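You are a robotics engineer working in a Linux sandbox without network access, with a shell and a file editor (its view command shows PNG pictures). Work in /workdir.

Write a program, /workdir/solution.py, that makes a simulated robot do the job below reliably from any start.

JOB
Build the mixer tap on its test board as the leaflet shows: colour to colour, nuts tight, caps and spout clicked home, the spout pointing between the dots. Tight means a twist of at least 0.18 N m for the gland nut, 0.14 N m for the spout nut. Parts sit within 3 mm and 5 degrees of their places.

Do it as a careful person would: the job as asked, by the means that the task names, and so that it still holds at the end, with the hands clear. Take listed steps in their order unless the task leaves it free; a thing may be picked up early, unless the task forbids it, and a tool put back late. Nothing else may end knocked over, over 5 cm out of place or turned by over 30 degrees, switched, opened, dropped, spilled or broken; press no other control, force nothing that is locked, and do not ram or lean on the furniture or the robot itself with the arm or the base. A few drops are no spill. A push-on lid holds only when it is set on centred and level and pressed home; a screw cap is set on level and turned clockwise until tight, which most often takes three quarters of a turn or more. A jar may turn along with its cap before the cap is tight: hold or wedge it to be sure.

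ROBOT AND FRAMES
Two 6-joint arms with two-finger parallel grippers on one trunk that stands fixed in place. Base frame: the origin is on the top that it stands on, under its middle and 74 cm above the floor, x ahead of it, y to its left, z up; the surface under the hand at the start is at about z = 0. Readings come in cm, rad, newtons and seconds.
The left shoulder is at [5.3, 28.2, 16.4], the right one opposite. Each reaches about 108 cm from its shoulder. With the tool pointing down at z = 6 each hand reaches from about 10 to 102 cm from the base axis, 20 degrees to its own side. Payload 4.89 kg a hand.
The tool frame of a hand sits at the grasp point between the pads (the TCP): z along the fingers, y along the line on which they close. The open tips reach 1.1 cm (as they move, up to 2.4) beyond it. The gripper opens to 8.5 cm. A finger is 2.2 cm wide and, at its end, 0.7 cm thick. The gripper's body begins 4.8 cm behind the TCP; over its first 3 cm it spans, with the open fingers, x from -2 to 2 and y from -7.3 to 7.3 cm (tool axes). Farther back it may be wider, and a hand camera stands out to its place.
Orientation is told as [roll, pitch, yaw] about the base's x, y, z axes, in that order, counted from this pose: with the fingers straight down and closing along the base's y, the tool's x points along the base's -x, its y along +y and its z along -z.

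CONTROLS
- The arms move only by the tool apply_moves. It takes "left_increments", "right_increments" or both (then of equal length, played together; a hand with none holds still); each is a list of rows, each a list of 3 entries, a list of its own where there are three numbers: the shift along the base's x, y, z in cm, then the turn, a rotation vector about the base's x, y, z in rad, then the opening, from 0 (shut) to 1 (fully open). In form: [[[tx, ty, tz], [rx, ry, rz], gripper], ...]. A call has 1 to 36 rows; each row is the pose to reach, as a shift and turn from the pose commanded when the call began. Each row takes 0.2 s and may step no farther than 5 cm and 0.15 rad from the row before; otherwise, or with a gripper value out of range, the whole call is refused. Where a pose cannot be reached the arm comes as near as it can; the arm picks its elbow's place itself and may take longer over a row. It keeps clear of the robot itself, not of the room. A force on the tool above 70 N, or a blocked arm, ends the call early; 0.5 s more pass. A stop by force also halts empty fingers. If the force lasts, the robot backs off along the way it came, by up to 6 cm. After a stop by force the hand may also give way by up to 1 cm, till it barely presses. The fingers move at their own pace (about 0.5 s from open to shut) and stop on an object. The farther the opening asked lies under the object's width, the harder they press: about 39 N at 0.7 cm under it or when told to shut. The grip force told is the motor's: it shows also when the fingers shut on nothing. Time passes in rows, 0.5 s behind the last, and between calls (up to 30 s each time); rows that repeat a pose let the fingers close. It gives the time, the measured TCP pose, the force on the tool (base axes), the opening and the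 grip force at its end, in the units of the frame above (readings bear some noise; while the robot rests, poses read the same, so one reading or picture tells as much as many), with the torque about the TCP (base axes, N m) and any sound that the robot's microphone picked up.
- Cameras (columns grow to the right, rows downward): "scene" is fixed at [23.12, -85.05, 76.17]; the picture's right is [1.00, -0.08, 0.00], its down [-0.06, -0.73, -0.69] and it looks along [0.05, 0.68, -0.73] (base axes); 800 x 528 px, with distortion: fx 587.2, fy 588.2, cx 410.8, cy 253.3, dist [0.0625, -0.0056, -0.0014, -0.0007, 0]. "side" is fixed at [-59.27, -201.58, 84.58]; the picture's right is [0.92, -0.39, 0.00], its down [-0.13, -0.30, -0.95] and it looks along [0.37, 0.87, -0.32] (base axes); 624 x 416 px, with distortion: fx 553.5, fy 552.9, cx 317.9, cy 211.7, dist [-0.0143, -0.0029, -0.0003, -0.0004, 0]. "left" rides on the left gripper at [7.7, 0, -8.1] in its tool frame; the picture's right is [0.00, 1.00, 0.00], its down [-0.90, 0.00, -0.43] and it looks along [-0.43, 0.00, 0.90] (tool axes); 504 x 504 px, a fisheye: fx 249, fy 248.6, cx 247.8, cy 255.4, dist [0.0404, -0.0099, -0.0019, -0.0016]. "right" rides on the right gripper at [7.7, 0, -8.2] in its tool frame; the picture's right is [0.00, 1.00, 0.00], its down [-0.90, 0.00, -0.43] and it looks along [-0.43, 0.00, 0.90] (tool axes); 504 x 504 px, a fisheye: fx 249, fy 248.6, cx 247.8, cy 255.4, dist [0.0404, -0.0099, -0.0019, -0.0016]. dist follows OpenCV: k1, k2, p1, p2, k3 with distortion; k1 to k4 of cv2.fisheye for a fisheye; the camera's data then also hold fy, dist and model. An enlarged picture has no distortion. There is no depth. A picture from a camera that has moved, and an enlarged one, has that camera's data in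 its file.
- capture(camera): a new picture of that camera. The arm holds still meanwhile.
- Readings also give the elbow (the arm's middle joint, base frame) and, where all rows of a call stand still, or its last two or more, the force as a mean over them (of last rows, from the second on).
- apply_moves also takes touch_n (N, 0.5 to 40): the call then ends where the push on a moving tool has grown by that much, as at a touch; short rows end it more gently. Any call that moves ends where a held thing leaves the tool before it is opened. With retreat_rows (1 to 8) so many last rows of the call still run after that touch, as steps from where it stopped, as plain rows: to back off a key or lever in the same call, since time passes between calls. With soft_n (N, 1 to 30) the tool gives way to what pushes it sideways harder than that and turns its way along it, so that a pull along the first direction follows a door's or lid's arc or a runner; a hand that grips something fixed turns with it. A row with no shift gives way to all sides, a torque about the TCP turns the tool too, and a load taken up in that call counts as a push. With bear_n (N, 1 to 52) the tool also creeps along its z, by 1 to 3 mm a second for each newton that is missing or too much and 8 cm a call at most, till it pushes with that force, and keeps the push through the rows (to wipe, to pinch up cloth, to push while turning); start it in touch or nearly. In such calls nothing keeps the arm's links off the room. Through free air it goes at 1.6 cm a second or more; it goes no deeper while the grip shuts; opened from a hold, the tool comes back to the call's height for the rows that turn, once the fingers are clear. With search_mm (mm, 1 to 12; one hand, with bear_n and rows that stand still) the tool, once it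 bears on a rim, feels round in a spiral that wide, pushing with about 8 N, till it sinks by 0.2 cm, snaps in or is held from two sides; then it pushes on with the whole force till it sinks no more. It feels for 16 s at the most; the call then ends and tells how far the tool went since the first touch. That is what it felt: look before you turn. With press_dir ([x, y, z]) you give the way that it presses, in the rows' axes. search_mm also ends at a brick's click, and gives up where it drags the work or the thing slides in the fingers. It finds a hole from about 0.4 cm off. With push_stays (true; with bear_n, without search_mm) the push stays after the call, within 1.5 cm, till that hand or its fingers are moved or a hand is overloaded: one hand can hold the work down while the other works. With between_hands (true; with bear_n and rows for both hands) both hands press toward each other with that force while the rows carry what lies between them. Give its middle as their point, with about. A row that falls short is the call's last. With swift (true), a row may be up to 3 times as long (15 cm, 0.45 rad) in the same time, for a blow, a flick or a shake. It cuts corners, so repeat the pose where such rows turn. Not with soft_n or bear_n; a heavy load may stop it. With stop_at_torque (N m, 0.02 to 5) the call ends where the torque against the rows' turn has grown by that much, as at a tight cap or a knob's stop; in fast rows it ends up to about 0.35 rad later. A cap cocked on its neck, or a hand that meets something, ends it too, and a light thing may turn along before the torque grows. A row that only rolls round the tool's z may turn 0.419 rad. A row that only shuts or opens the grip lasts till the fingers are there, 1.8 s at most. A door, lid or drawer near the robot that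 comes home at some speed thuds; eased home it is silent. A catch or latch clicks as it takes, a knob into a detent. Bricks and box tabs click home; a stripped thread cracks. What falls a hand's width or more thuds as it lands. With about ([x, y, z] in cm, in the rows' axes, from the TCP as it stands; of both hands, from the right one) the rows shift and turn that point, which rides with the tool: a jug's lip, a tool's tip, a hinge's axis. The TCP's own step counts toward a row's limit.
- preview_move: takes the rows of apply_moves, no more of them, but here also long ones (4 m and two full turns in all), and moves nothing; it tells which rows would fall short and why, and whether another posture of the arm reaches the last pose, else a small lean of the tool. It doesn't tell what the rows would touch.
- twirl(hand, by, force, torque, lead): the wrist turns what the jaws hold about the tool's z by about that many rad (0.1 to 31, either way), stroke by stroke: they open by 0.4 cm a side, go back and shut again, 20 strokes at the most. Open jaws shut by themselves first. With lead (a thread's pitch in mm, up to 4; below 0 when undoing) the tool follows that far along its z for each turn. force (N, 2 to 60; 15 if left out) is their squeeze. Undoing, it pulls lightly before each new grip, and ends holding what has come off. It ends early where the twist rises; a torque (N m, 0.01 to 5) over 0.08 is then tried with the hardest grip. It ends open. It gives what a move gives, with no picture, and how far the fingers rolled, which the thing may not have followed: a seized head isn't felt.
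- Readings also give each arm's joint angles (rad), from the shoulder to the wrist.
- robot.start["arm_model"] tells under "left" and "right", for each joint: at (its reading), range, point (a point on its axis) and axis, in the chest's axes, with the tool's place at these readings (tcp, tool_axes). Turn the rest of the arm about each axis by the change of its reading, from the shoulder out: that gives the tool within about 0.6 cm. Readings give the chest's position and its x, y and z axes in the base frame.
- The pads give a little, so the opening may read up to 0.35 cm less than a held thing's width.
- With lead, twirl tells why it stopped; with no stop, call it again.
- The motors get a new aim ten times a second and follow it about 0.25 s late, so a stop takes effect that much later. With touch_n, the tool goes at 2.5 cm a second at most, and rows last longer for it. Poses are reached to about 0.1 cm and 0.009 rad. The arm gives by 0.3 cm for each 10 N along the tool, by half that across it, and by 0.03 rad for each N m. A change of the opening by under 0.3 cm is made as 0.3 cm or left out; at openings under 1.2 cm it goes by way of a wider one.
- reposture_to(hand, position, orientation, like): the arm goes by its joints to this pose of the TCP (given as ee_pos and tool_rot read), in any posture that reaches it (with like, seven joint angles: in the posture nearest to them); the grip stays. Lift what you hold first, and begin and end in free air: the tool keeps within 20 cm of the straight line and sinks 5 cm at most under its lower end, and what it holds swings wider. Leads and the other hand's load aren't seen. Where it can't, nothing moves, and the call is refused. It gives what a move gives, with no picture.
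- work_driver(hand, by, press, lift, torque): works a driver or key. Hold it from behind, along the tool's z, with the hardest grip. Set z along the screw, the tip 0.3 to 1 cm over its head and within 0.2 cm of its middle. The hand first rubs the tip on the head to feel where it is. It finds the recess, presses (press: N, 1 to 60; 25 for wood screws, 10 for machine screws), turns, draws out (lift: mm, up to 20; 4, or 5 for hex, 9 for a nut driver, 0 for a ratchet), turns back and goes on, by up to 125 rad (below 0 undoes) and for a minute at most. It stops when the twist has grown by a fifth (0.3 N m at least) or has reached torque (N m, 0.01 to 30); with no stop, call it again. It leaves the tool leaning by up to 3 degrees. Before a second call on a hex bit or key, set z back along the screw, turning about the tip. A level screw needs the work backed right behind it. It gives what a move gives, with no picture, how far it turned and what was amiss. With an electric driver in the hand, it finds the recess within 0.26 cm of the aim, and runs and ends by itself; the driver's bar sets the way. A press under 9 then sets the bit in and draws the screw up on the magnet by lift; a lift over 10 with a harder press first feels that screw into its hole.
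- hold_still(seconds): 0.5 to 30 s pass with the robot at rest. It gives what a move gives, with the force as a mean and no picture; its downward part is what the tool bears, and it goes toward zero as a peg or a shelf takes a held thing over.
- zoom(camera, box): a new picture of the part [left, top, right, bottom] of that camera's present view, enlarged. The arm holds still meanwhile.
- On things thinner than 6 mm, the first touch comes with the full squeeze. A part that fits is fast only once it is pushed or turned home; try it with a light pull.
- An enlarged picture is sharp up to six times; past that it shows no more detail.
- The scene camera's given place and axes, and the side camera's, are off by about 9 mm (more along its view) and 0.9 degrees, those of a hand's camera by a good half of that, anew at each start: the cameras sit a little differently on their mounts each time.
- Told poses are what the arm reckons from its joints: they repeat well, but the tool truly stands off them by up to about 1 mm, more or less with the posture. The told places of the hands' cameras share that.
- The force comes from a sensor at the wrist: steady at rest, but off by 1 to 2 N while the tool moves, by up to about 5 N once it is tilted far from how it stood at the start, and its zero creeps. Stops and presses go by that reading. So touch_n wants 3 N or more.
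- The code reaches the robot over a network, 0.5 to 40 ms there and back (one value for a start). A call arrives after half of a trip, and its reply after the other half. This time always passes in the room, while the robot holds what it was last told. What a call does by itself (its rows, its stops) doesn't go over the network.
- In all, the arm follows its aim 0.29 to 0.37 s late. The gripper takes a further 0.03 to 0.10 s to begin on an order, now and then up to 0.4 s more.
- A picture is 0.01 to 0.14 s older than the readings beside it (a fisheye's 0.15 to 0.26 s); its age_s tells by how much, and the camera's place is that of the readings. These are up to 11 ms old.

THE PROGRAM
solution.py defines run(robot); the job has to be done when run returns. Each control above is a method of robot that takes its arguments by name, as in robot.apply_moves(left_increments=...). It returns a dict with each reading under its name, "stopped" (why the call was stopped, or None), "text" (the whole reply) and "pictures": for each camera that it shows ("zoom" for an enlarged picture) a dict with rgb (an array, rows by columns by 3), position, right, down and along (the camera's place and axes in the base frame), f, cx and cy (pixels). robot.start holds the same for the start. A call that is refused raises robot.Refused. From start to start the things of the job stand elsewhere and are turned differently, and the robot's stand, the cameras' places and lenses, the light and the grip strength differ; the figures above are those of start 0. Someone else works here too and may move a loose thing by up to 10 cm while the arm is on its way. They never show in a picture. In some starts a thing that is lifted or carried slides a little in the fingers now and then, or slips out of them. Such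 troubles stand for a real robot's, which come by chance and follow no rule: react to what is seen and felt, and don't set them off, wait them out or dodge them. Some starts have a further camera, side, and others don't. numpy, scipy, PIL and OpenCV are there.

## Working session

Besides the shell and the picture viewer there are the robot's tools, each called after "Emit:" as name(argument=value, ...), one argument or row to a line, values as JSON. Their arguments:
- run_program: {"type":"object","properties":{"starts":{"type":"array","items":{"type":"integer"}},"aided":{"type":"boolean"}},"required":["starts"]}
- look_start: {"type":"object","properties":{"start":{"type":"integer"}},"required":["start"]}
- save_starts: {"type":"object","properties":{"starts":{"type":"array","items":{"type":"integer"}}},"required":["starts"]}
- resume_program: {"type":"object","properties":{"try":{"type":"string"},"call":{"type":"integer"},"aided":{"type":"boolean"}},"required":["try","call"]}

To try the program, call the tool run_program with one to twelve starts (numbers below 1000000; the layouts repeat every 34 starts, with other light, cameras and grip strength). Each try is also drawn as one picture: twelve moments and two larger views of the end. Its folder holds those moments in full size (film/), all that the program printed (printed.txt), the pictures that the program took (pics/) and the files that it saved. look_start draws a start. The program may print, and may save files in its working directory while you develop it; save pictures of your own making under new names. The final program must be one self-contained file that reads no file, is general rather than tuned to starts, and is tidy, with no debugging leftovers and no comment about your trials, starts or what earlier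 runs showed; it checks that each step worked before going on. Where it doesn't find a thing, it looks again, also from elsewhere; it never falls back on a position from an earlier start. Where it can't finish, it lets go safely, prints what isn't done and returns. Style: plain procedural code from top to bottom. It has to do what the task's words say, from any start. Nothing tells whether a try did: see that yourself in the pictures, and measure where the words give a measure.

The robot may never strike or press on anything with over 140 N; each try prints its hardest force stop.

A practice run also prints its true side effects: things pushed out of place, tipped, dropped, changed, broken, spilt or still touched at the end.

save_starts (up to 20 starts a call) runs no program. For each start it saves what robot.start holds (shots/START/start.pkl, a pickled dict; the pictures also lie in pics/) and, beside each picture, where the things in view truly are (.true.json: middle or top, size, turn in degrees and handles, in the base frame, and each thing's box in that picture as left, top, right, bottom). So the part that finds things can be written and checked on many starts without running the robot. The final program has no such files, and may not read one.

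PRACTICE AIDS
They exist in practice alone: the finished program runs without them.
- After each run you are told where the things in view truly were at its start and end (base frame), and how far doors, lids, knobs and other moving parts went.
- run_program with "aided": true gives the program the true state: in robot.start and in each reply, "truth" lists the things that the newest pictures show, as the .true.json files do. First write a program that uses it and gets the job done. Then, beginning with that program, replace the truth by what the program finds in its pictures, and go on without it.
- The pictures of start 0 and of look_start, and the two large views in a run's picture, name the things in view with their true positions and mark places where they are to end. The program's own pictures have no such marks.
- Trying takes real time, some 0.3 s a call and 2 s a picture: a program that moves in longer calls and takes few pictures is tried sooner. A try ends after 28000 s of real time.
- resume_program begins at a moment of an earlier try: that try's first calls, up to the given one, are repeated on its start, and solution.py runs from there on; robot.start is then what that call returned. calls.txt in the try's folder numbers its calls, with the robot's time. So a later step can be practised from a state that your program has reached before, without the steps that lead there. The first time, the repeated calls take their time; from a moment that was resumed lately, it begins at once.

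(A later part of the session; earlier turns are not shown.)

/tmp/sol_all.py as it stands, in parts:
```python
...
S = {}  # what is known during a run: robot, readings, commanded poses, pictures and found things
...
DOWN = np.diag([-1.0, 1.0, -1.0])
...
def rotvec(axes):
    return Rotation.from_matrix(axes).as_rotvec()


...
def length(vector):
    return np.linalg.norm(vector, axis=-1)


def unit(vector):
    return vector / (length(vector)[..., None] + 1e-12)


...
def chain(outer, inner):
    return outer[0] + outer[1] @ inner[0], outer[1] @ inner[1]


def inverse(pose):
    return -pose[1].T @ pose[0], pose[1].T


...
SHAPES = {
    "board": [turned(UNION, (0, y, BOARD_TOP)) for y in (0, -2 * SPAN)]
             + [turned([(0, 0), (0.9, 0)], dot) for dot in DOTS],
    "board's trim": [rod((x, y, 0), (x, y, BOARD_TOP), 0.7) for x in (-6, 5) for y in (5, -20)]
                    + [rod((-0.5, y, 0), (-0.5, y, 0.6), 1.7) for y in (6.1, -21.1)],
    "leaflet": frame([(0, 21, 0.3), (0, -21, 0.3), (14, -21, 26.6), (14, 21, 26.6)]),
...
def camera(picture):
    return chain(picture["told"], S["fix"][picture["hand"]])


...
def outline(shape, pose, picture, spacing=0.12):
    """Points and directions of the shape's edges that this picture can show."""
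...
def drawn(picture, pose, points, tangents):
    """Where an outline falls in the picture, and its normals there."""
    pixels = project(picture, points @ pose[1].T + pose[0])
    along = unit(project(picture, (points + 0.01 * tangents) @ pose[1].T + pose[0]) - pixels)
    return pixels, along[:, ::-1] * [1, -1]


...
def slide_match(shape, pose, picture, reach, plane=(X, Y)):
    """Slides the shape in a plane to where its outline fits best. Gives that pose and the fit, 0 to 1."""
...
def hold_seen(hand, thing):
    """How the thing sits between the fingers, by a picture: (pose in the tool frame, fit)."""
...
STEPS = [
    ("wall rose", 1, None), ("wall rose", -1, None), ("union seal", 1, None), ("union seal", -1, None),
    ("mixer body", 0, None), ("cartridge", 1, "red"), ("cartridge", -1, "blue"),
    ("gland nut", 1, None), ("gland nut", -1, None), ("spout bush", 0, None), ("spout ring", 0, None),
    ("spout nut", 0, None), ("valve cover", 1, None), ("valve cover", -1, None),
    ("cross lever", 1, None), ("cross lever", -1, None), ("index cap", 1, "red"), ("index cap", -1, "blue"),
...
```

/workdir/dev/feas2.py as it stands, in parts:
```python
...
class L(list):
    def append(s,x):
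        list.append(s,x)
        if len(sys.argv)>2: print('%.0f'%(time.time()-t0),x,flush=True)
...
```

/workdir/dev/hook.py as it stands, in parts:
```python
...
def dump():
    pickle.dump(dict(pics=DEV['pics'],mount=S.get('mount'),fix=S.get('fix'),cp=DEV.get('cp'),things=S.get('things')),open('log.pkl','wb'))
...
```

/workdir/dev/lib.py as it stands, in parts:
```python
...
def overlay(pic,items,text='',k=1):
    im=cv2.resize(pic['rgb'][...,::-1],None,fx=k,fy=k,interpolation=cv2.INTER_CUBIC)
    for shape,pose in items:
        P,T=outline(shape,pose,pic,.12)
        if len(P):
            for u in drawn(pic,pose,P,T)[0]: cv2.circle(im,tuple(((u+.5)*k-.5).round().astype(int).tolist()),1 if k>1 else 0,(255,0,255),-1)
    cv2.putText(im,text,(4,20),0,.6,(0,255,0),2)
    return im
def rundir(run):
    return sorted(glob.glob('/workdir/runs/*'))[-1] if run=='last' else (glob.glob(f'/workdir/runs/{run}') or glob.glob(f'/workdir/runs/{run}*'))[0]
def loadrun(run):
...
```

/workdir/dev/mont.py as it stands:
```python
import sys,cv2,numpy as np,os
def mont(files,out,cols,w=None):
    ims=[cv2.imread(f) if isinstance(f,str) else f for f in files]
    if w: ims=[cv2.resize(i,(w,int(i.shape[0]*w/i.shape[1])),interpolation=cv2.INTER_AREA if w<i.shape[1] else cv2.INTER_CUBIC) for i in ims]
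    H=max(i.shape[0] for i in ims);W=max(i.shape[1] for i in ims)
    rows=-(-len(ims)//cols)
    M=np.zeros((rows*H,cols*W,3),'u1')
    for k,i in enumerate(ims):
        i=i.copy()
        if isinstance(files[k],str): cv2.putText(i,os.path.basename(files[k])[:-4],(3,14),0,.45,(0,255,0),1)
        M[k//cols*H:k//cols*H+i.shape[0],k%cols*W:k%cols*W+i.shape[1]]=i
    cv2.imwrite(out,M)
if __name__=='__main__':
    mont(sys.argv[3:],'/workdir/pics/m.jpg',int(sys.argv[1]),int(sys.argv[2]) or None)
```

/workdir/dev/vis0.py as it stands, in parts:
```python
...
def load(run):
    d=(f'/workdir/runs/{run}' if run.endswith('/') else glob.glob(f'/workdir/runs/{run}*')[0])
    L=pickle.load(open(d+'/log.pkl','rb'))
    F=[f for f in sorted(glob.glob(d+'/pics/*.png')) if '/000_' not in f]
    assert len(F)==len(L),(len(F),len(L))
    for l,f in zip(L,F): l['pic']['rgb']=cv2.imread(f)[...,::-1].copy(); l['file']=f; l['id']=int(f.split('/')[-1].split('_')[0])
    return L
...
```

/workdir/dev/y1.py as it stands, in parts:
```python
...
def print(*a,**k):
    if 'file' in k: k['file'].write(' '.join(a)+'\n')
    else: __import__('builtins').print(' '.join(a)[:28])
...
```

View /workdir/pics/m.jpg

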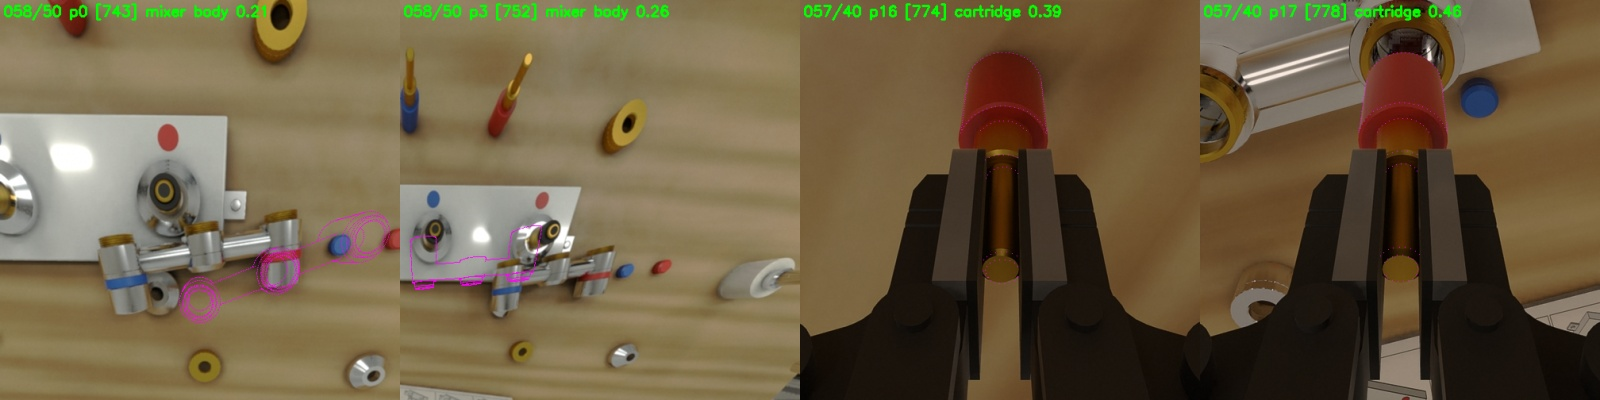

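```bash
cd /workdir/dev; cat > t30.py <<'EOF'
import re,glob,sys,numpy as np
num=lambda s:np.array([float(x) for x in re.findall(r'-?\d+\.\d+',s)])
for f in sorted(glob.glob(f'/workdir/runs/{sys.argv[1]}_*/log.txt')):
    L=open(f).read().split('\n'); 
    for i,l in enumerate(L):
        if ' STEP ' in l: st=' '.join(l.split()[3:6])
        if 'hold_seen' in l: prev=globals().get('cur'); cur=num(l.split('hold_seen')[1])
        if 'still_held True' in l:
            new=num(l.split('True')[1]); nom=cur[7:13]; n=0
            for m in L[i+1:]:
                if 'set_on' in m: ok='True' in m; break
                n+=' 10 ->' in m
            if (abs(new-nom)[:2].max()>.06 and 'spout 0' not in st and 'ring' not in st) or n>2 or not ok:
                print(f.split('/')[-2][:3]+'/'+f.split('/')[-2][9:],st[:14],'tries',n,'' if ok else 'FAIL','d',(new-nom).round(2)[[0,2,4,5]],'first',(prev[:6]-nom).round(2)[[0,2,4,5]],prev[6],cur[6])
EOF
python t30.py '05[2-7]' | head -70
```

```text
052/19 5 cartridge 1 tries 0  d [-0.14  0.34  2.4  -1.3 ] first [-0.07  0.12  0.5  -0.3 ] 0.68 0.62
052/21 4 mixer body tries 3  d [-0.11  0.    0.    0.  ] first [ 0.1   0.09 -0.8  -0.  ] 0.66 0.63
052/21 18 spout 0 tries 13 FAIL d [ 0.97 -0.24  4.1  -0.1 ] first [ -0.12 -12.19 -12.4    0.6 ] 0.69 0.45
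052/24 18 spout 0 tries 13 FAIL d [-0.75  0.01 -3.    0.1 ] first [ -0.11 -12.27  -2.3   -0.7 ] 0.73 0.47
052/24 18 spout 0 tries 10  d [-0.44  0.01 -1.8  -0.3 ] first [-0.75  0.01 -2.7  -0.5 ] 0.47 0.43
052/25 4 mixer body tries 1  d [ 0.46  0.15 -4.5   0.1 ] first [-0.02  0.    0.4   0.  ] 0.63 0.63
052/25 5 cartridge 1 tries 0  d [-0.1   0.01  0.    0.  ] first [-0.05  0.13  0.4  -0.6 ] 0.65 0.51
052/27 4 mixer body tries 1  d [ 0.25 -0.14 -2.2   0.  ] first [ 0.12  0.11 -0.8  -0.  ] 0.65 0.64
052/28 4 mixer body tries 1  d [-0.17 -0.26  1.3   0.  ] first [ 0.09  0.12 -0.4  -0.1 ] 0.69 0.71
052/28 6 cartridge -1 tries 0  d [-0.09  0.    0.    0.  ] first [-0.04  0.23  0.7   0.7 ] 0.55 0.58
052/28 15 cross lever tries 0  d [-0.11  0.    0.    0.  ] first [-0.   0.   0.4  0. ] 0.71 0.59
052/30 3 union seal tries 0  d [-0.31  2.02  0.    0.  ] first [-0.02  0.01  0.    0.  ] 0.37 0.24
052/31 4 mixer body tries 6  d [ 0.55  0.03 -6.8  -0.1 ] first [-0.53 -0.02  7.2   0.  ] 0.65 0.62
052/31 5 cartridge 1 tries 2  d [ 0.18 -0.38 -1.4  -2.1 ] first [-0.33  0.69  1.9   2.9 ] 0.61 0.54
054/41 11 spout nut tries 0  d [-0.09  0.    0.    0.  ] first [ 0.05 -0.01 -0.5   0.2 ] 0.7 0.69
054/53 15 cross lever tries 1  d [ 0.11  0.   -1.9  -0.7 ] first [-0.22  0.15 -0.2  -0.1 ] 0.68 0.65
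055/35 5 cartridge 1 tries 2  d [ 0.18 -0.44 -2.    2.  ] first [-0.25  0.61  2.7  -2.7 ] 0.6 0.61
055/38 4 mixer body tries 1  d [ 0.32 -0.07  3.2  -0.1 ] first [0.11 0.12 0.6  0.  ] 0.67 0.66
055/38 5 cartridge 1 tries 0  d [-0.13  0.42  2.6   1.1 ] first [-0.06  0.04  0.2   0.1 ] 0.66 0.54
055/38 12 valve cover tries 2  d [-0.18  0.    0.    0.  ] first [ 0.02  0.03 -0.2  -0.1 ] 0.7 0.4
055/39 13 valve cover tries 0  d [-0.1   0.02  0.    0.  ] first [-0.09  0.07  0.5   0.  ] 0.76 0.76
055/40 4 mixer body tries 1  d [ 0.36  0.01  3.3  -0.  ] first [0.04 0.1  0.2  0.  ] 0.62 0.66
055/42 4 mixer body tries 1  d [0.73 0.12 8.2  0.1 ] first [-0.21 -0.09 -3.   -0.1 ] 0.62 0.67
055/44 4 mixer body tries 13 FAIL d [0.   0.68 0.   0.  ] first [ 0.09  0.1  -0.6   0.  ] 0.63 0.3
055/53 4 mixer body tries 1  d [-0.1  0.   0.   0. ] first [ 0.09  0.11  0.9  -0.  ] 0.64 0.67
055/53 14 cross lever tries 1  d [ 0.11 -0.21  1.6   0.8 ] first [-0.3   0.26 -0.2  -0.1 ] 0.68 0.56
055/53 17 index cap tries 0  d [-0.11  0.    0.    0.  ] first [-0.04  0.02 -0.1  -0.3 ] 0.73 0.68
055/64 4 mixer body tries 0  d [-0.09  0.    0.    0.  ] first [ 0.09  0.07 -0.5  -0.  ] 0.62 0.65
055/64 5 cartridge 1 tries 0  d [-0.18  0.43 -1.4  -2.1 ] first [-0.06  0.05 -0.2  -0.3 ] 0.67 0.55
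056/40 4 mixer body tries 0  d [ 0.23 -0.06  3.1  -0.  ] first [0.11 0.12 0.2  0.  ] 0.63 0.63
056/45 5 cartridge 1 tries 2  d [ 0.17 -0.42 -1.1   2.8 ] first [-0.26  0.54  1.2  -3.  ] 0.64 0.56
056/47 4 mixer body tries 1  d [ 0.23 -0.08  3.6   0.  ] first [-0.08 -0.06 -0.6   0.  ] 0.68 0.68
056/47 15 cross lever tries 1  d [-0.15  0.37  1.   -0.1 ] first [ 0.06 -0.09 -2.8   0.2 ] 0.6 0.52
056/48 4 mixer body tries 0  d [ 0.24  0.05 -2.7   0.  ] first [ 0.04  0.03  0.   -0.  ] 0.62 0.67
056/48 5 cartridge 1 tries 5  d [ 0.14 -0.38 -1.3  -2.  ] first [-0.26  0.55  1.7   2.5 ] 0.58 0.55
056/48 15 cross lever tries 13 FAIL d [ 0.35 -0.44 -2.4  -0.  ] first [-0.3   0.29 -0.1   0.  ] 0.65 0.59
056/49 4 mixer body tries 12  d [ 0.83 -0.08  7.1   0.  ] first [-0.85  0.09 -6.7   0.  ] 0.67 0.67
056/49 5 cartridge 1 tries 0  d [-0.08  0.    0.    0.  ] first [-0.26  0.57  1.3  -3.3 ] 0.58 0.53
057/40 5 cartridge 1 tries 11  d [ 0.14 -0.27  1.1  -2.2 ] first [-0.2   0.51 -1.4   2.8 ] 0.61 0.56
```

```bash
cd /workdir/dev; cat > t31.py <<'EOF'
from lib import *
import re
num=lambda s:np.array([float(x) for x in re.findall(r'-?\d+\.\d+',s)])
def holds(run):
    out=[]
    for l in open(rundir(run)+'/log.txt'):
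        if ' STEP ' in l: kind=STEPS[int(l.split()[3])][0]
        if 'hold_seen' in l:
            v=num(l.split('nominal')[1]); R=Rotation.from_euler('ZYX',v[3:6],degrees=True).as_matrix()
            if ' d<' in l.split('nominal')[1]: R=R@DOWN
            out.append((kind,int(l.split()[1][1:-1]),(v[:3],R)))
    return out
if __name__=='__main__':
  ims=[]
  for run,kind,k in (('057_start40','cartridge',0),('056_start48','cross lever',2),('056_start49','mixer body',-2)):
    D=loadrun(run); _,i,hold=[h for h in holds(run) if h[0]==kind][k]; p=D['pics'][i]
    for pose in (chain(p['tool'],hold),p['fits'][-1][1]):
        im=overlay(p,[(SHAPES[kind],pose)],k=3); u=drawn(p,pose,*outline(SHAPES[kind],pose,p))[0]*3
        if pose is not p['fits'][-1][1]: c=(u.min(0)+u.max(0))/2; r=np.ptp(u,axis=0).max()/2+20
        if kind=='mixer body' and pose is not p['fits'][-1][1]: c[0]-=r*.65; r*=.35
        ims.append(cv2.getRectSubPix(im,(int(2*r),int(2*r)),tuple(c)))
  mont([ims[i] for i in (0,2,4,1,3,5)],'../pics/m.jpg',3,520)
EOF
python t31.py
```

```text
(no output)
```

View /workdir/pics/m.jpg

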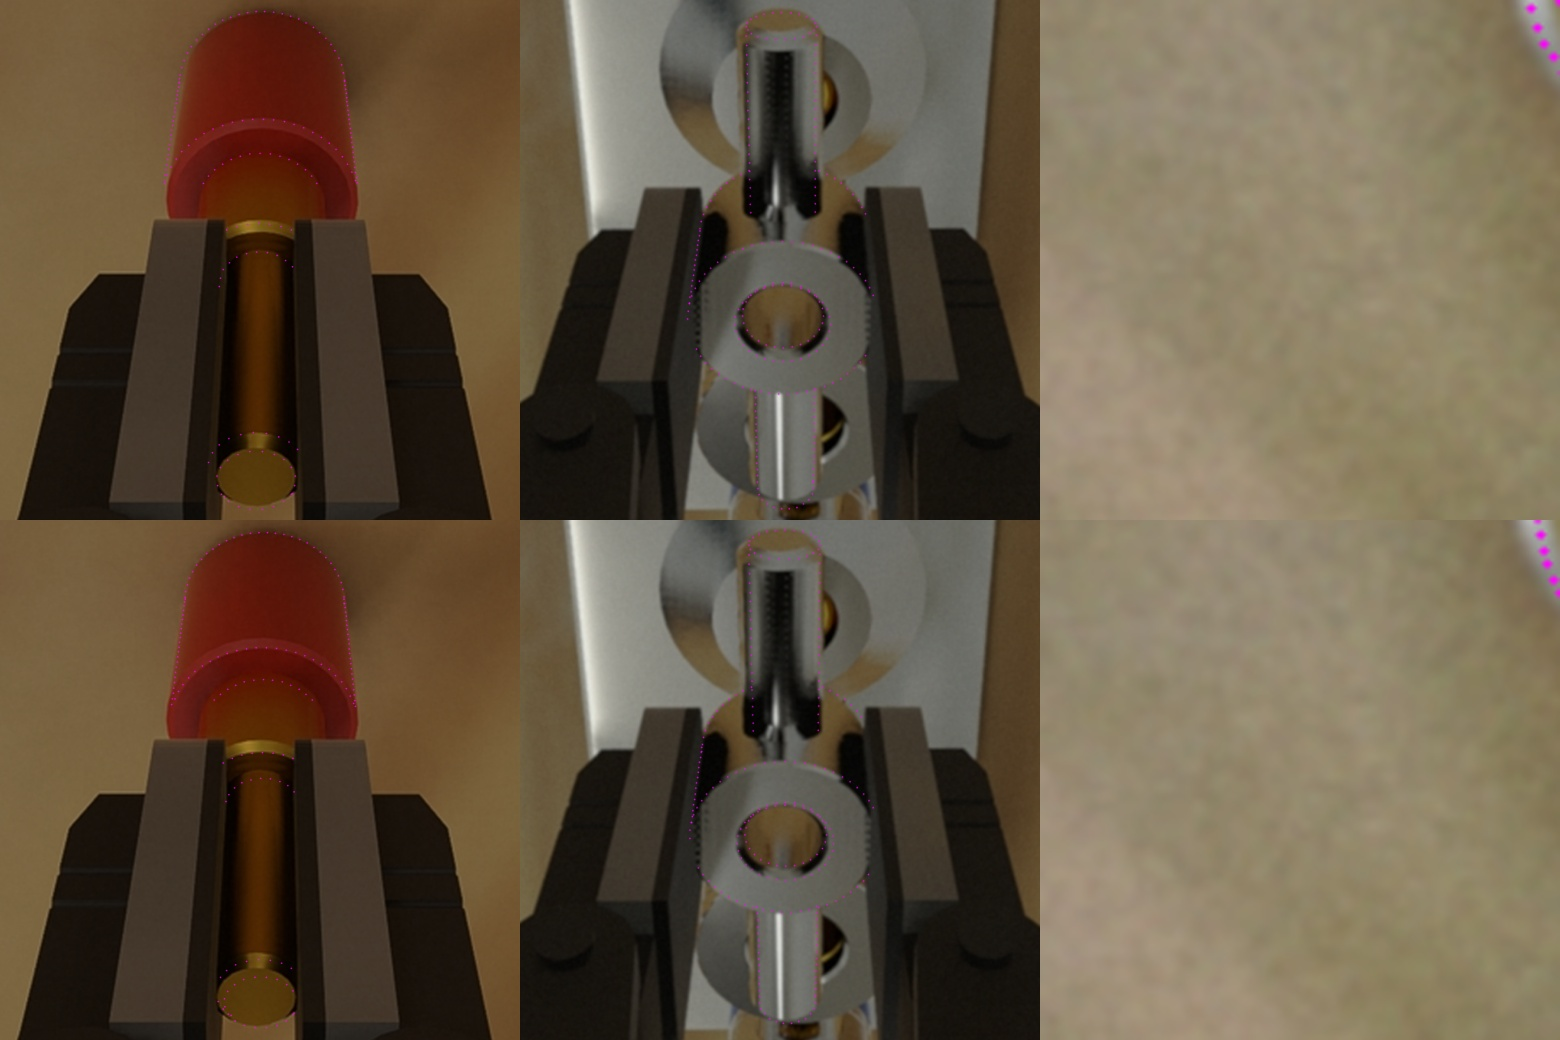

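```bash
cd /workdir/dev; nproc; cat > t32.py <<'EOF'
from t31 import *
import lib
from multiprocessing import Pool
def one(run):
    try: D=loadrun(run); H=holds(run)
    except Exception as e: return []
    out=[]
    for (k,i,h),(k2,j,h2) in zip(H,H[1:]):
        if k!=k2 or j!=i+1 or k in('spout','spout ring') or j>=len(D['pics']): continue
        sh=SHAPES[k]; r=[]
        for p in (D['pics'][i],D['pics'][j]):
            tool=p['tool']; plane=unit(np.cross(tool[1][:,1],Z)),.3*tool[1][:,1]
            q,f=slide_match(sh,chain(tool,h),p,.2,plane); r+=[chain(inverse(tool),q)[0][0]-h[0][0],f]
        lib.look=lambda *a:p; S['aim'][p['hand']]=tool
        s,f=hold_seen(p['hand'],dict(kind=k,shape=sh,hold=h)); f2=slide_match(sh,chain(tool,s),p,.1,plane)[1]
        P,T=outline(sh,chain(tool,h),p); u,n=drawn(p,chain(tool,h),P,T); v=drawn(p,chain(tool,s),P,T)[0]
        d=np.sqrt((((v-u)*n).sum(1)**2).mean())/p['f']*length(chain(tool,h)[0]-camera(p)[0])
        out.append((run,k,j,*r,f,f2,d,*(s[0]-h[0])[[0,2]],np.degrees(rotvec(s[1]@h[1].T)[1])))
    return out
if __name__=='__main__':
    R=[d.split('/')[-2] for d in sorted(glob.glob('/workdir/runs/05[2-7]_*/pics'))]
    O=sum(Pool(4).map(one,R,1),[]); pickle.dump(O,open('/tmp/holds.pkl','wb')); print(len(O))
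EOF
time OMP_NUM_THREADS=1 python t32.py; cat > t33.py <<'EOF'
import pickle,numpy as np
O=pickle.load(open('/tmp/holds.pkl','rb'))
for k in sorted({o[1] for o in O}):
    A=np.array([o[3:] for o in O if o[1]==k]); print(k,len(A),'first %.2f+-%.2f'%(A[:,0].mean(),A[:,0].std()),'|dx| 50/90%',np.percentile(abs(A[:,2]-A[:,0]),[50,90]).round(2),'gain',np.percentile(A[:,5]-A[:,3],[50,90]).round(2),'d',np.percentile(A[:,6],[50,90]).round(2))
for o in sorted(O,key=lambda o:(o[1],o[8]-o[6])):
    if abs(o[5]-o[3])>.07 or o[8]-o[6]>.07 or abs(o[12])>2.3: print(o[0][1:3]+'/'+o[0][9:],o[1][-5:],o[2],'dx %.2f f1 %.2f f0 %.2f free %.2f d %.2f [%.2f %.2f %.1f]'%(o[5]-o[3],o[4],o[6],*o[8:]))
EOF
python t33.py | head -90
```

```text
2multiprocessing.pool.RemoteTraceback: 
"""
Traceback (most recent call last):
  File "/workdir/dev/t32.py", line 14, in one
    lib.look=lambda *a:p; S['aim'][p['hand']]=tool
                          ~^^^^^^^
KeyError: 'aim'
"""

The above exception was the direct cause of the following exception:

Traceback (most recent call last):
  File "/workdir/dev/t32.py", line 22, in <module>
    O=sum(Pool(4).map(one,R,1),[]); pickle.dump(O,open('/tmp/holds.pkl','wb')); print(len(O))
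          ~~~~~~~~~~~^^^^^^^^^
KeyError: 'aim'

real	0m2.116s
user	0m3.111s
sys	0m0.254s
Traceback (most recent call last):
  File "/workdir/dev/t33.py", line 2, in <module>
    O=pickle.load(open('/tmp/holds.pkl','rb'))
                  ~~~~^^^^^^^^^^^^^^^^^^^^^^^
FileNotFoundError: [Errno 2] No such file or directory: '/tmp/holds.pkl'
```

```bash
cd /workdir/dev; sed -i "s/S\['aim'\]\[p\['hand'\]\]=tool/S['aim']={p['hand']:tool}/; s/Pool(4)/Pool(2)/" t32.py; time OMP_NUM_THREADS=1 python t32.py 2>&1 | tail -3; python t33.py | head -100
```

```text
525
cartridge 60 first -0.01+-0.04 |dx| 50/90% [0.02 0.06] gain [0.02 0.07] d [0.04 0.09]
cross lever 56 first -0.03+-0.06 |dx| 50/90% [0.02 0.05] gain [0.02 0.06] d [0.05 0.08]
gland nut 58 first -0.00+-0.05 |dx| 50/90% [0.02 0.05] gain [0.01 0.03] d [0.02 0.06]
index cap 54 first -0.02+-0.04 |dx| 50/90% [0.03 0.04] gain [0.03 0.06] d [0.02 0.05]
mixer body 33 first 0.03+-0.06 |dx| 50/90% [0.   0.13] gain [0.01 0.02] d [0.11 0.26]
spout bush 29 first -0.00+-0.05 |dx| 50/90% [0.01 0.04] gain [0.02 0.08] d [0.03 0.05]
spout nut 29 first -0.01+-0.04 |dx| 50/90% [0.02 0.05] gain [-0.01  0.01] d [0.02 0.05]
union seal 77 first -0.02+-0.04 |dx| 50/90% [0.04 0.18] gain [0.08 0.15] d [0.05 0.23]
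valve cover 58 first -0.01+-0.05 |dx| 50/90% [0.02 0.05] gain [0.03 0.07] d [0.03 0.06]
wall rose 71 first 0.01+-0.04 |dx| 50/90% [0.02 0.04] gain [0.   0.03] d [0.02 0.06]
54/53 ridge 103 dx 0.04 f1 0.67 f0 0.65 free 0.61 d 0.06 [-0.12 0.41 3.4]
55/53 ridge 96 dx -0.06 f1 0.64 f0 0.62 free 0.60 d 0.09 [-0.20 0.46 3.4]
52/19 ridge 106 dx 0.00 f1 0.68 f0 0.63 free 0.62 d 0.11 [-0.22 0.43 3.3]
55/64 ridge 199 dx 0.02 f1 0.65 f0 0.54 free 0.53 d 0.09 [-0.25 0.49 2.8]
55/38 ridge 108 dx 0.00 f1 0.66 f0 0.51 free 0.53 d 0.07 [-0.21 0.52 3.1]
56/49 ridge 123 dx -0.00 f1 0.57 f0 0.52 free 0.55 d 0.10 [-0.26 0.47 2.8]
52/32 ridge 95 dx -0.02 f1 0.56 f0 0.50 free 0.53 d 0.09 [-0.33 0.63 3.2]
54/58 ridge 95 dx -0.04 f1 0.65 f0 0.53 free 0.57 d 0.10 [-0.29 0.61 3.1]
55/37 ridge 95 dx 0.02 f1 0.58 f0 0.53 free 0.57 d 0.04 [-0.10 0.37 2.4]
56/46 ridge 96 dx -0.04 f1 0.64 f0 0.55 free 0.59 d 0.11 [-0.29 0.56 2.6]
52/24 ridge 109 dx -0.02 f1 0.57 f0 0.49 free 0.54 d 0.07 [-0.25 0.57 2.7]
52/26 ridge 91 dx 0.04 f1 0.56 f0 0.50 free 0.57 d 0.08 [-0.25 0.65 3.2]
54/41 ridge 100 dx 0.00 f1 0.56 f0 0.45 free 0.52 d 0.07 [-0.17 0.49 2.8]
52/28 ridge 110 dx -0.04 f1 0.53 f0 0.55 free 0.63 d 0.02 [-0.06 0.18 0.5]
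52/29 ridge 107 dx 0.02 f1 0.60 f0 0.51 free 0.59 d 0.07 [-0.20 0.48 2.7]
55/53 ridge 103 dx -0.05 f1 0.68 f0 0.57 free 0.65 d 0.07 [-0.02 0.23 0.5]
52/32 ridge 102 dx -0.13 f1 0.73 f0 0.53 free 0.65 d 0.04 [-0.11 0.25 0.3]
56/48 lever 229 dx -0.07 f1 0.64 f0 0.59 free 0.59 d 0.08 [0.04 -0.13 2.7]
52/33 lever 164 dx -0.02 f1 0.64 f0 0.56 free 0.57 d 0.05 [0.16 -0.02 2.8]
56/45 lever 241 dx 0.10 f1 0.62 f0 0.53 free 0.55 d 0.06 [-0.17 0.33 1.9]
54/53 lever 227 dx -0.05 f1 0.69 f0 0.65 free 0.68 d 0.05 [-0.08 0.14 2.4]
52/27 lever 170 dx 0.10 f1 0.64 f0 0.57 free 0.62 d 0.05 [-0.08 0.24 1.6]
55/34 lever 196 dx 0.07 f1 0.56 f0 0.55 free 0.60 d 0.05 [-0.22 0.30 0.6]
56/47 lever 231 dx 0.14 f1 0.60 f0 0.54 free 0.59 d 0.07 [0.17 -0.01 2.7]
55/43 lever 182 dx 0.05 f1 0.63 f0 0.63 free 0.70 d 0.04 [-0.08 0.17 2.0]
55/42 lever 157 dx 0.00 f1 0.60 f0 0.61 free 0.69 d 0.05 [-0.17 0.24 1.8]
52/24 lever 171 dx -0.00 f1 0.64 f0 0.55 free 0.63 d 0.07 [-0.16 0.16 2.1]
56/46 d nut 142 dx -0.08 f1 0.73 f0 0.71 free 0.71 d 0.04 [-0.06 0.01 0.1]
55/43 d nut 121 dx -0.09 f1 0.72 f0 0.74 free 0.75 d 0.01 [-0.01 -0.00 0.4]
55/37 x cap 178 dx -0.09 f1 0.75 f0 0.75 free 0.76 d 0.02 [-0.07 0.03 -0.4]
52/21 x cap 183 dx -0.09 f1 0.64 f0 0.71 free 0.77 d 0.03 [-0.12 0.08 -1.0]
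54/41 x cap 176 dx -0.00 f1 0.57 f0 0.59 free 0.66 d 0.03 [-0.04 0.10 -0.4]
55/39 x cap 178 dx -0.03 f1 0.71 f0 0.68 free 0.76 d 0.02 [-0.12 0.11 -0.5]
55/35 x cap 177 dx 0.01 f1 0.75 f0 0.67 free 0.75 d 0.04 [-0.03 0.10 -0.4]
55/38  body 101 dx 0.00 f1 0.68 f0 0.67 free 0.63 d 0.17 [0.40 0.05 3.8]
55/42  body 88 dx 0.00 f1 0.62 f0 0.68 free 0.64 d 0.27 [0.46 0.02 4.7]
56/47  body 114 dx -0.13 f1 0.68 f0 0.68 free 0.64 d 0.25 [0.14 -0.08 2.9]
52/25  body 88 dx 0.13 f1 0.62 f0 0.64 free 0.61 d 0.27 [0.45 0.16 4.1]
52/27  body 93 dx 0.00 f1 0.66 f0 0.64 free 0.61 d 0.27 [0.38 -0.04 2.9]
55/40  body 205 dx -0.13 f1 0.62 f0 0.66 free 0.63 d 0.16 [0.35 0.08 3.4]
56/40  body 158 dx -0.13 f1 0.63 f0 0.63 free 0.61 d 0.13 [0.33 0.07 3.2]
55/35  body 87 dx -0.00 f1 0.69 f0 0.69 free 0.68 d 0.19 [-0.34 -0.20 -5.1]
56/46  body 89 dx 0.11 f1 0.68 f0 0.69 free 0.69 d 0.10 [0.11 0.15 0.7]
56/49  body 116 dx 0.13 f1 0.67 f0 0.67 free 0.68 d 0.09 [-0.03 0.10 0.3]
52/19  body 89 dx 0.13 f1 0.74 f0 0.65 free 0.66 d 0.10 [0.03 0.10 -0.2]
52/33  body 88 dx 0.13 f1 0.60 f0 0.66 free 0.68 d 0.15 [0.09 0.20 0.3]
52/29  body 100 dx -0.12 f1 0.68 f0 0.63 free 0.67 d 0.11 [-0.03 0.12 0.4]
52/30  body 165 dx -0.13 f1 0.60 f0 0.65 free 0.68 d 0.20 [-0.35 0.06 -3.4]
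55/44  body 88 dx 0.26 f1 0.62 f0 0.17 free 0.69 d 2.19 [-1.10 1.73 -4.1]
52/26  bush 127 dx -0.06 f1 0.56 f0 0.59 free 0.62 d 0.04 [0.09 0.00 2.8]
54/58  bush 131 dx -0.01 f1 0.63 f0 0.60 free 0.69 d 0.04 [0.01 0.11 0.9]
52/28  bush 131 dx 0.06 f1 0.61 f0 0.62 free 0.71 d 0.04 [0.05 0.15 2.4]
52/27  bush 128 dx -0.04 f1 0.62 f0 0.57 free 0.66 d 0.03 [0.06 -0.01 2.0]
56/47  bush 176 dx 0.00 f1 0.48 f0 0.41 free 0.54 d 0.13 [0.02 -0.15 2.5]
52/19 t nut 215 dx 0.10 f1 0.75 f0 0.22 free 0.76 d 0.35 [0.06 0.64 0.7]
56/40  seal 137 dx -0.07 f1 0.36 f0 0.15 free 0.15 d 0.86 [0.23 1.60 -0.0]
55/36  seal 86 dx 0.07 f1 0.33 f0 0.57 free 0.59 d 0.02 [-0.08 0.08 0.0]
55/34  seal 85 dx -0.09 f1 0.37 f0 0.43 free 0.48 d 0.07 [-0.34 0.38 -0.0]
55/38  seal 80 dx 0.19 f1 0.41 f0 0.11 free 0.16 d 0.81 [0.14 1.62 0.0]
52/32  seal 80 dx -0.09 f1 0.40 f0 0.43 free 0.50 d 0.04 [-0.32 0.42 -0.0]
55/36  seal 73 dx 0.13 f1 0.30 f0 0.07 free 0.14 d 0.87 [0.13 1.74 -0.0]
56/47  seal 89 dx -0.03 f1 0.36 f0 0.38 free 0.45 d 0.05 [-0.39 0.46 0.0]
56/49  seal 92 dx -0.09 f1 0.38 f0 0.45 free 0.52 d 0.05 [-0.33 0.36 0.0]
55/42  seal 73 dx -0.00 f1 0.27 f0 0.44 free 0.51 d 0.05 [-0.31 0.39 -0.0]
52/25  seal 80 dx -0.04 f1 0.31 f0 0.39 free 0.46 d 0.06 [-0.46 0.50 0.0]
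52/32  seal 73 dx -0.06 f1 0.38 f0 0.43 free 0.50 d 0.04 [-0.30 0.33 0.0]
52/29  seal 73 dx 0.16 f1 0.38 f0 0.10 free 0.18 d 0.90 [0.68 0.98 -0.0]
56/50  seal 91 dx -0.03 f1 0.31 f0 0.43 free 0.51 d 0.04 [-0.37 0.47 -0.0]
55/39  seal 87 dx -0.01 f1 0.43 f0 0.47 free 0.55 d 0.04 [-0.32 0.38 0.0]
56/64  seal 174 dx 0.07 f1 0.42 f0 0.43 free 0.51 d 0.04 [-0.26 0.38 0.0]
52/27  seal 80 dx 0.01 f1 0.30 f0 0.38 free 0.46 d 0.04 [-0.32 0.42 0.0]
52/30  seal 129 dx 0.00 f1 0.39 f0 0.41 free 0.50 d 0.04 [-0.42 0.57 -0.0]
55/35  seal 79 dx 0.03 f1 0.35 f0 0.42 free 0.51 d 0.07 [-0.26 0.45 -0.0]
55/34  seal 73 dx -0.01 f1 0.19 f0 0.35 free 0.44 d 0.06 [-0.39 0.55 0.0]
55/40  seal 197 dx -0.00 f1 0.39 f0 0.39 free 0.48 d 0.05 [-0.36 0.46 0.0]
54/58  seal 73 dx -0.06 f1 0.34 f0 0.42 free 0.51 d 0.05 [-0.41 0.55 -0.0]
56/40  seal 130 dx -0.04 f1 0.34 f0 0.42 free 0.50 d 0.04 [-0.32 0.40 -0.0]
56/48  seal 91 dx 0.00 f1 0.36 f0 0.41 free 0.50 d 0.05 [-0.37 0.46 -0.0]
52/29  seal 85 dx 0.04 f1 0.30 f0 0.38 free 0.47 d 0.06 [-0.40 0.52 0.0]
56/46  seal 74 dx -0.01 f1 0.28 f0 0.39 free 0.48 d 0.05 [-0.33 0.51 -0.0]
52/29  seal 92 dx -0.03 f1 0.30 f0 0.39 free 0.48 d 0.08 [-0.41 0.43 -0.0]
56/48  seal 84 dx 0.03 f1 0.39 f0 0.41 free 0.51 d 0.04 [-0.30 0.40 0.0]
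56/40  seal 150 dx 0.04 f1 0.37 f0 0.38 free 0.48 d 0.06 [-0.30 0.46 0.0]
52/31  seal 73 dx -0.06 f1 0.40 f0 0.39 free 0.49 d 0.07 [-0.47 0.54 -0.0]
56/46  seal 81 dx -0.03 f1 0.31 f0 0.38 free 0.48 d 0.04 [-0.33 0.48 0.0]
55/39  seal 80 dx 0.01 f1 0.39 f0 0.46 free 0.56 d 0.04 [-0.28 0.40 0.0]
55/43  seal 73 dx 0.21 f1 0.41 f0 0.08 free 0.19 d 0.92 [0.54 1.32 -0.0]
55/42  seal 80 dx -0.04 f1 0.29 f0 0.35 free 0.47 d 0.05 [-0.38 0.54 0.0]
52/19  seal 69 dx 0.09 f1 0.33 f0 0.42 free 0.53 d 0.09 [-0.29 0.55 0.0]
52/24  seal 86 dx -0.00 f1 0.31 f0 0.37 free 0.49 d 0.05 [-0.43 0.56 -0.0]
real	1m14.833s
user	2m20.540s
sys	0m2.889s
```

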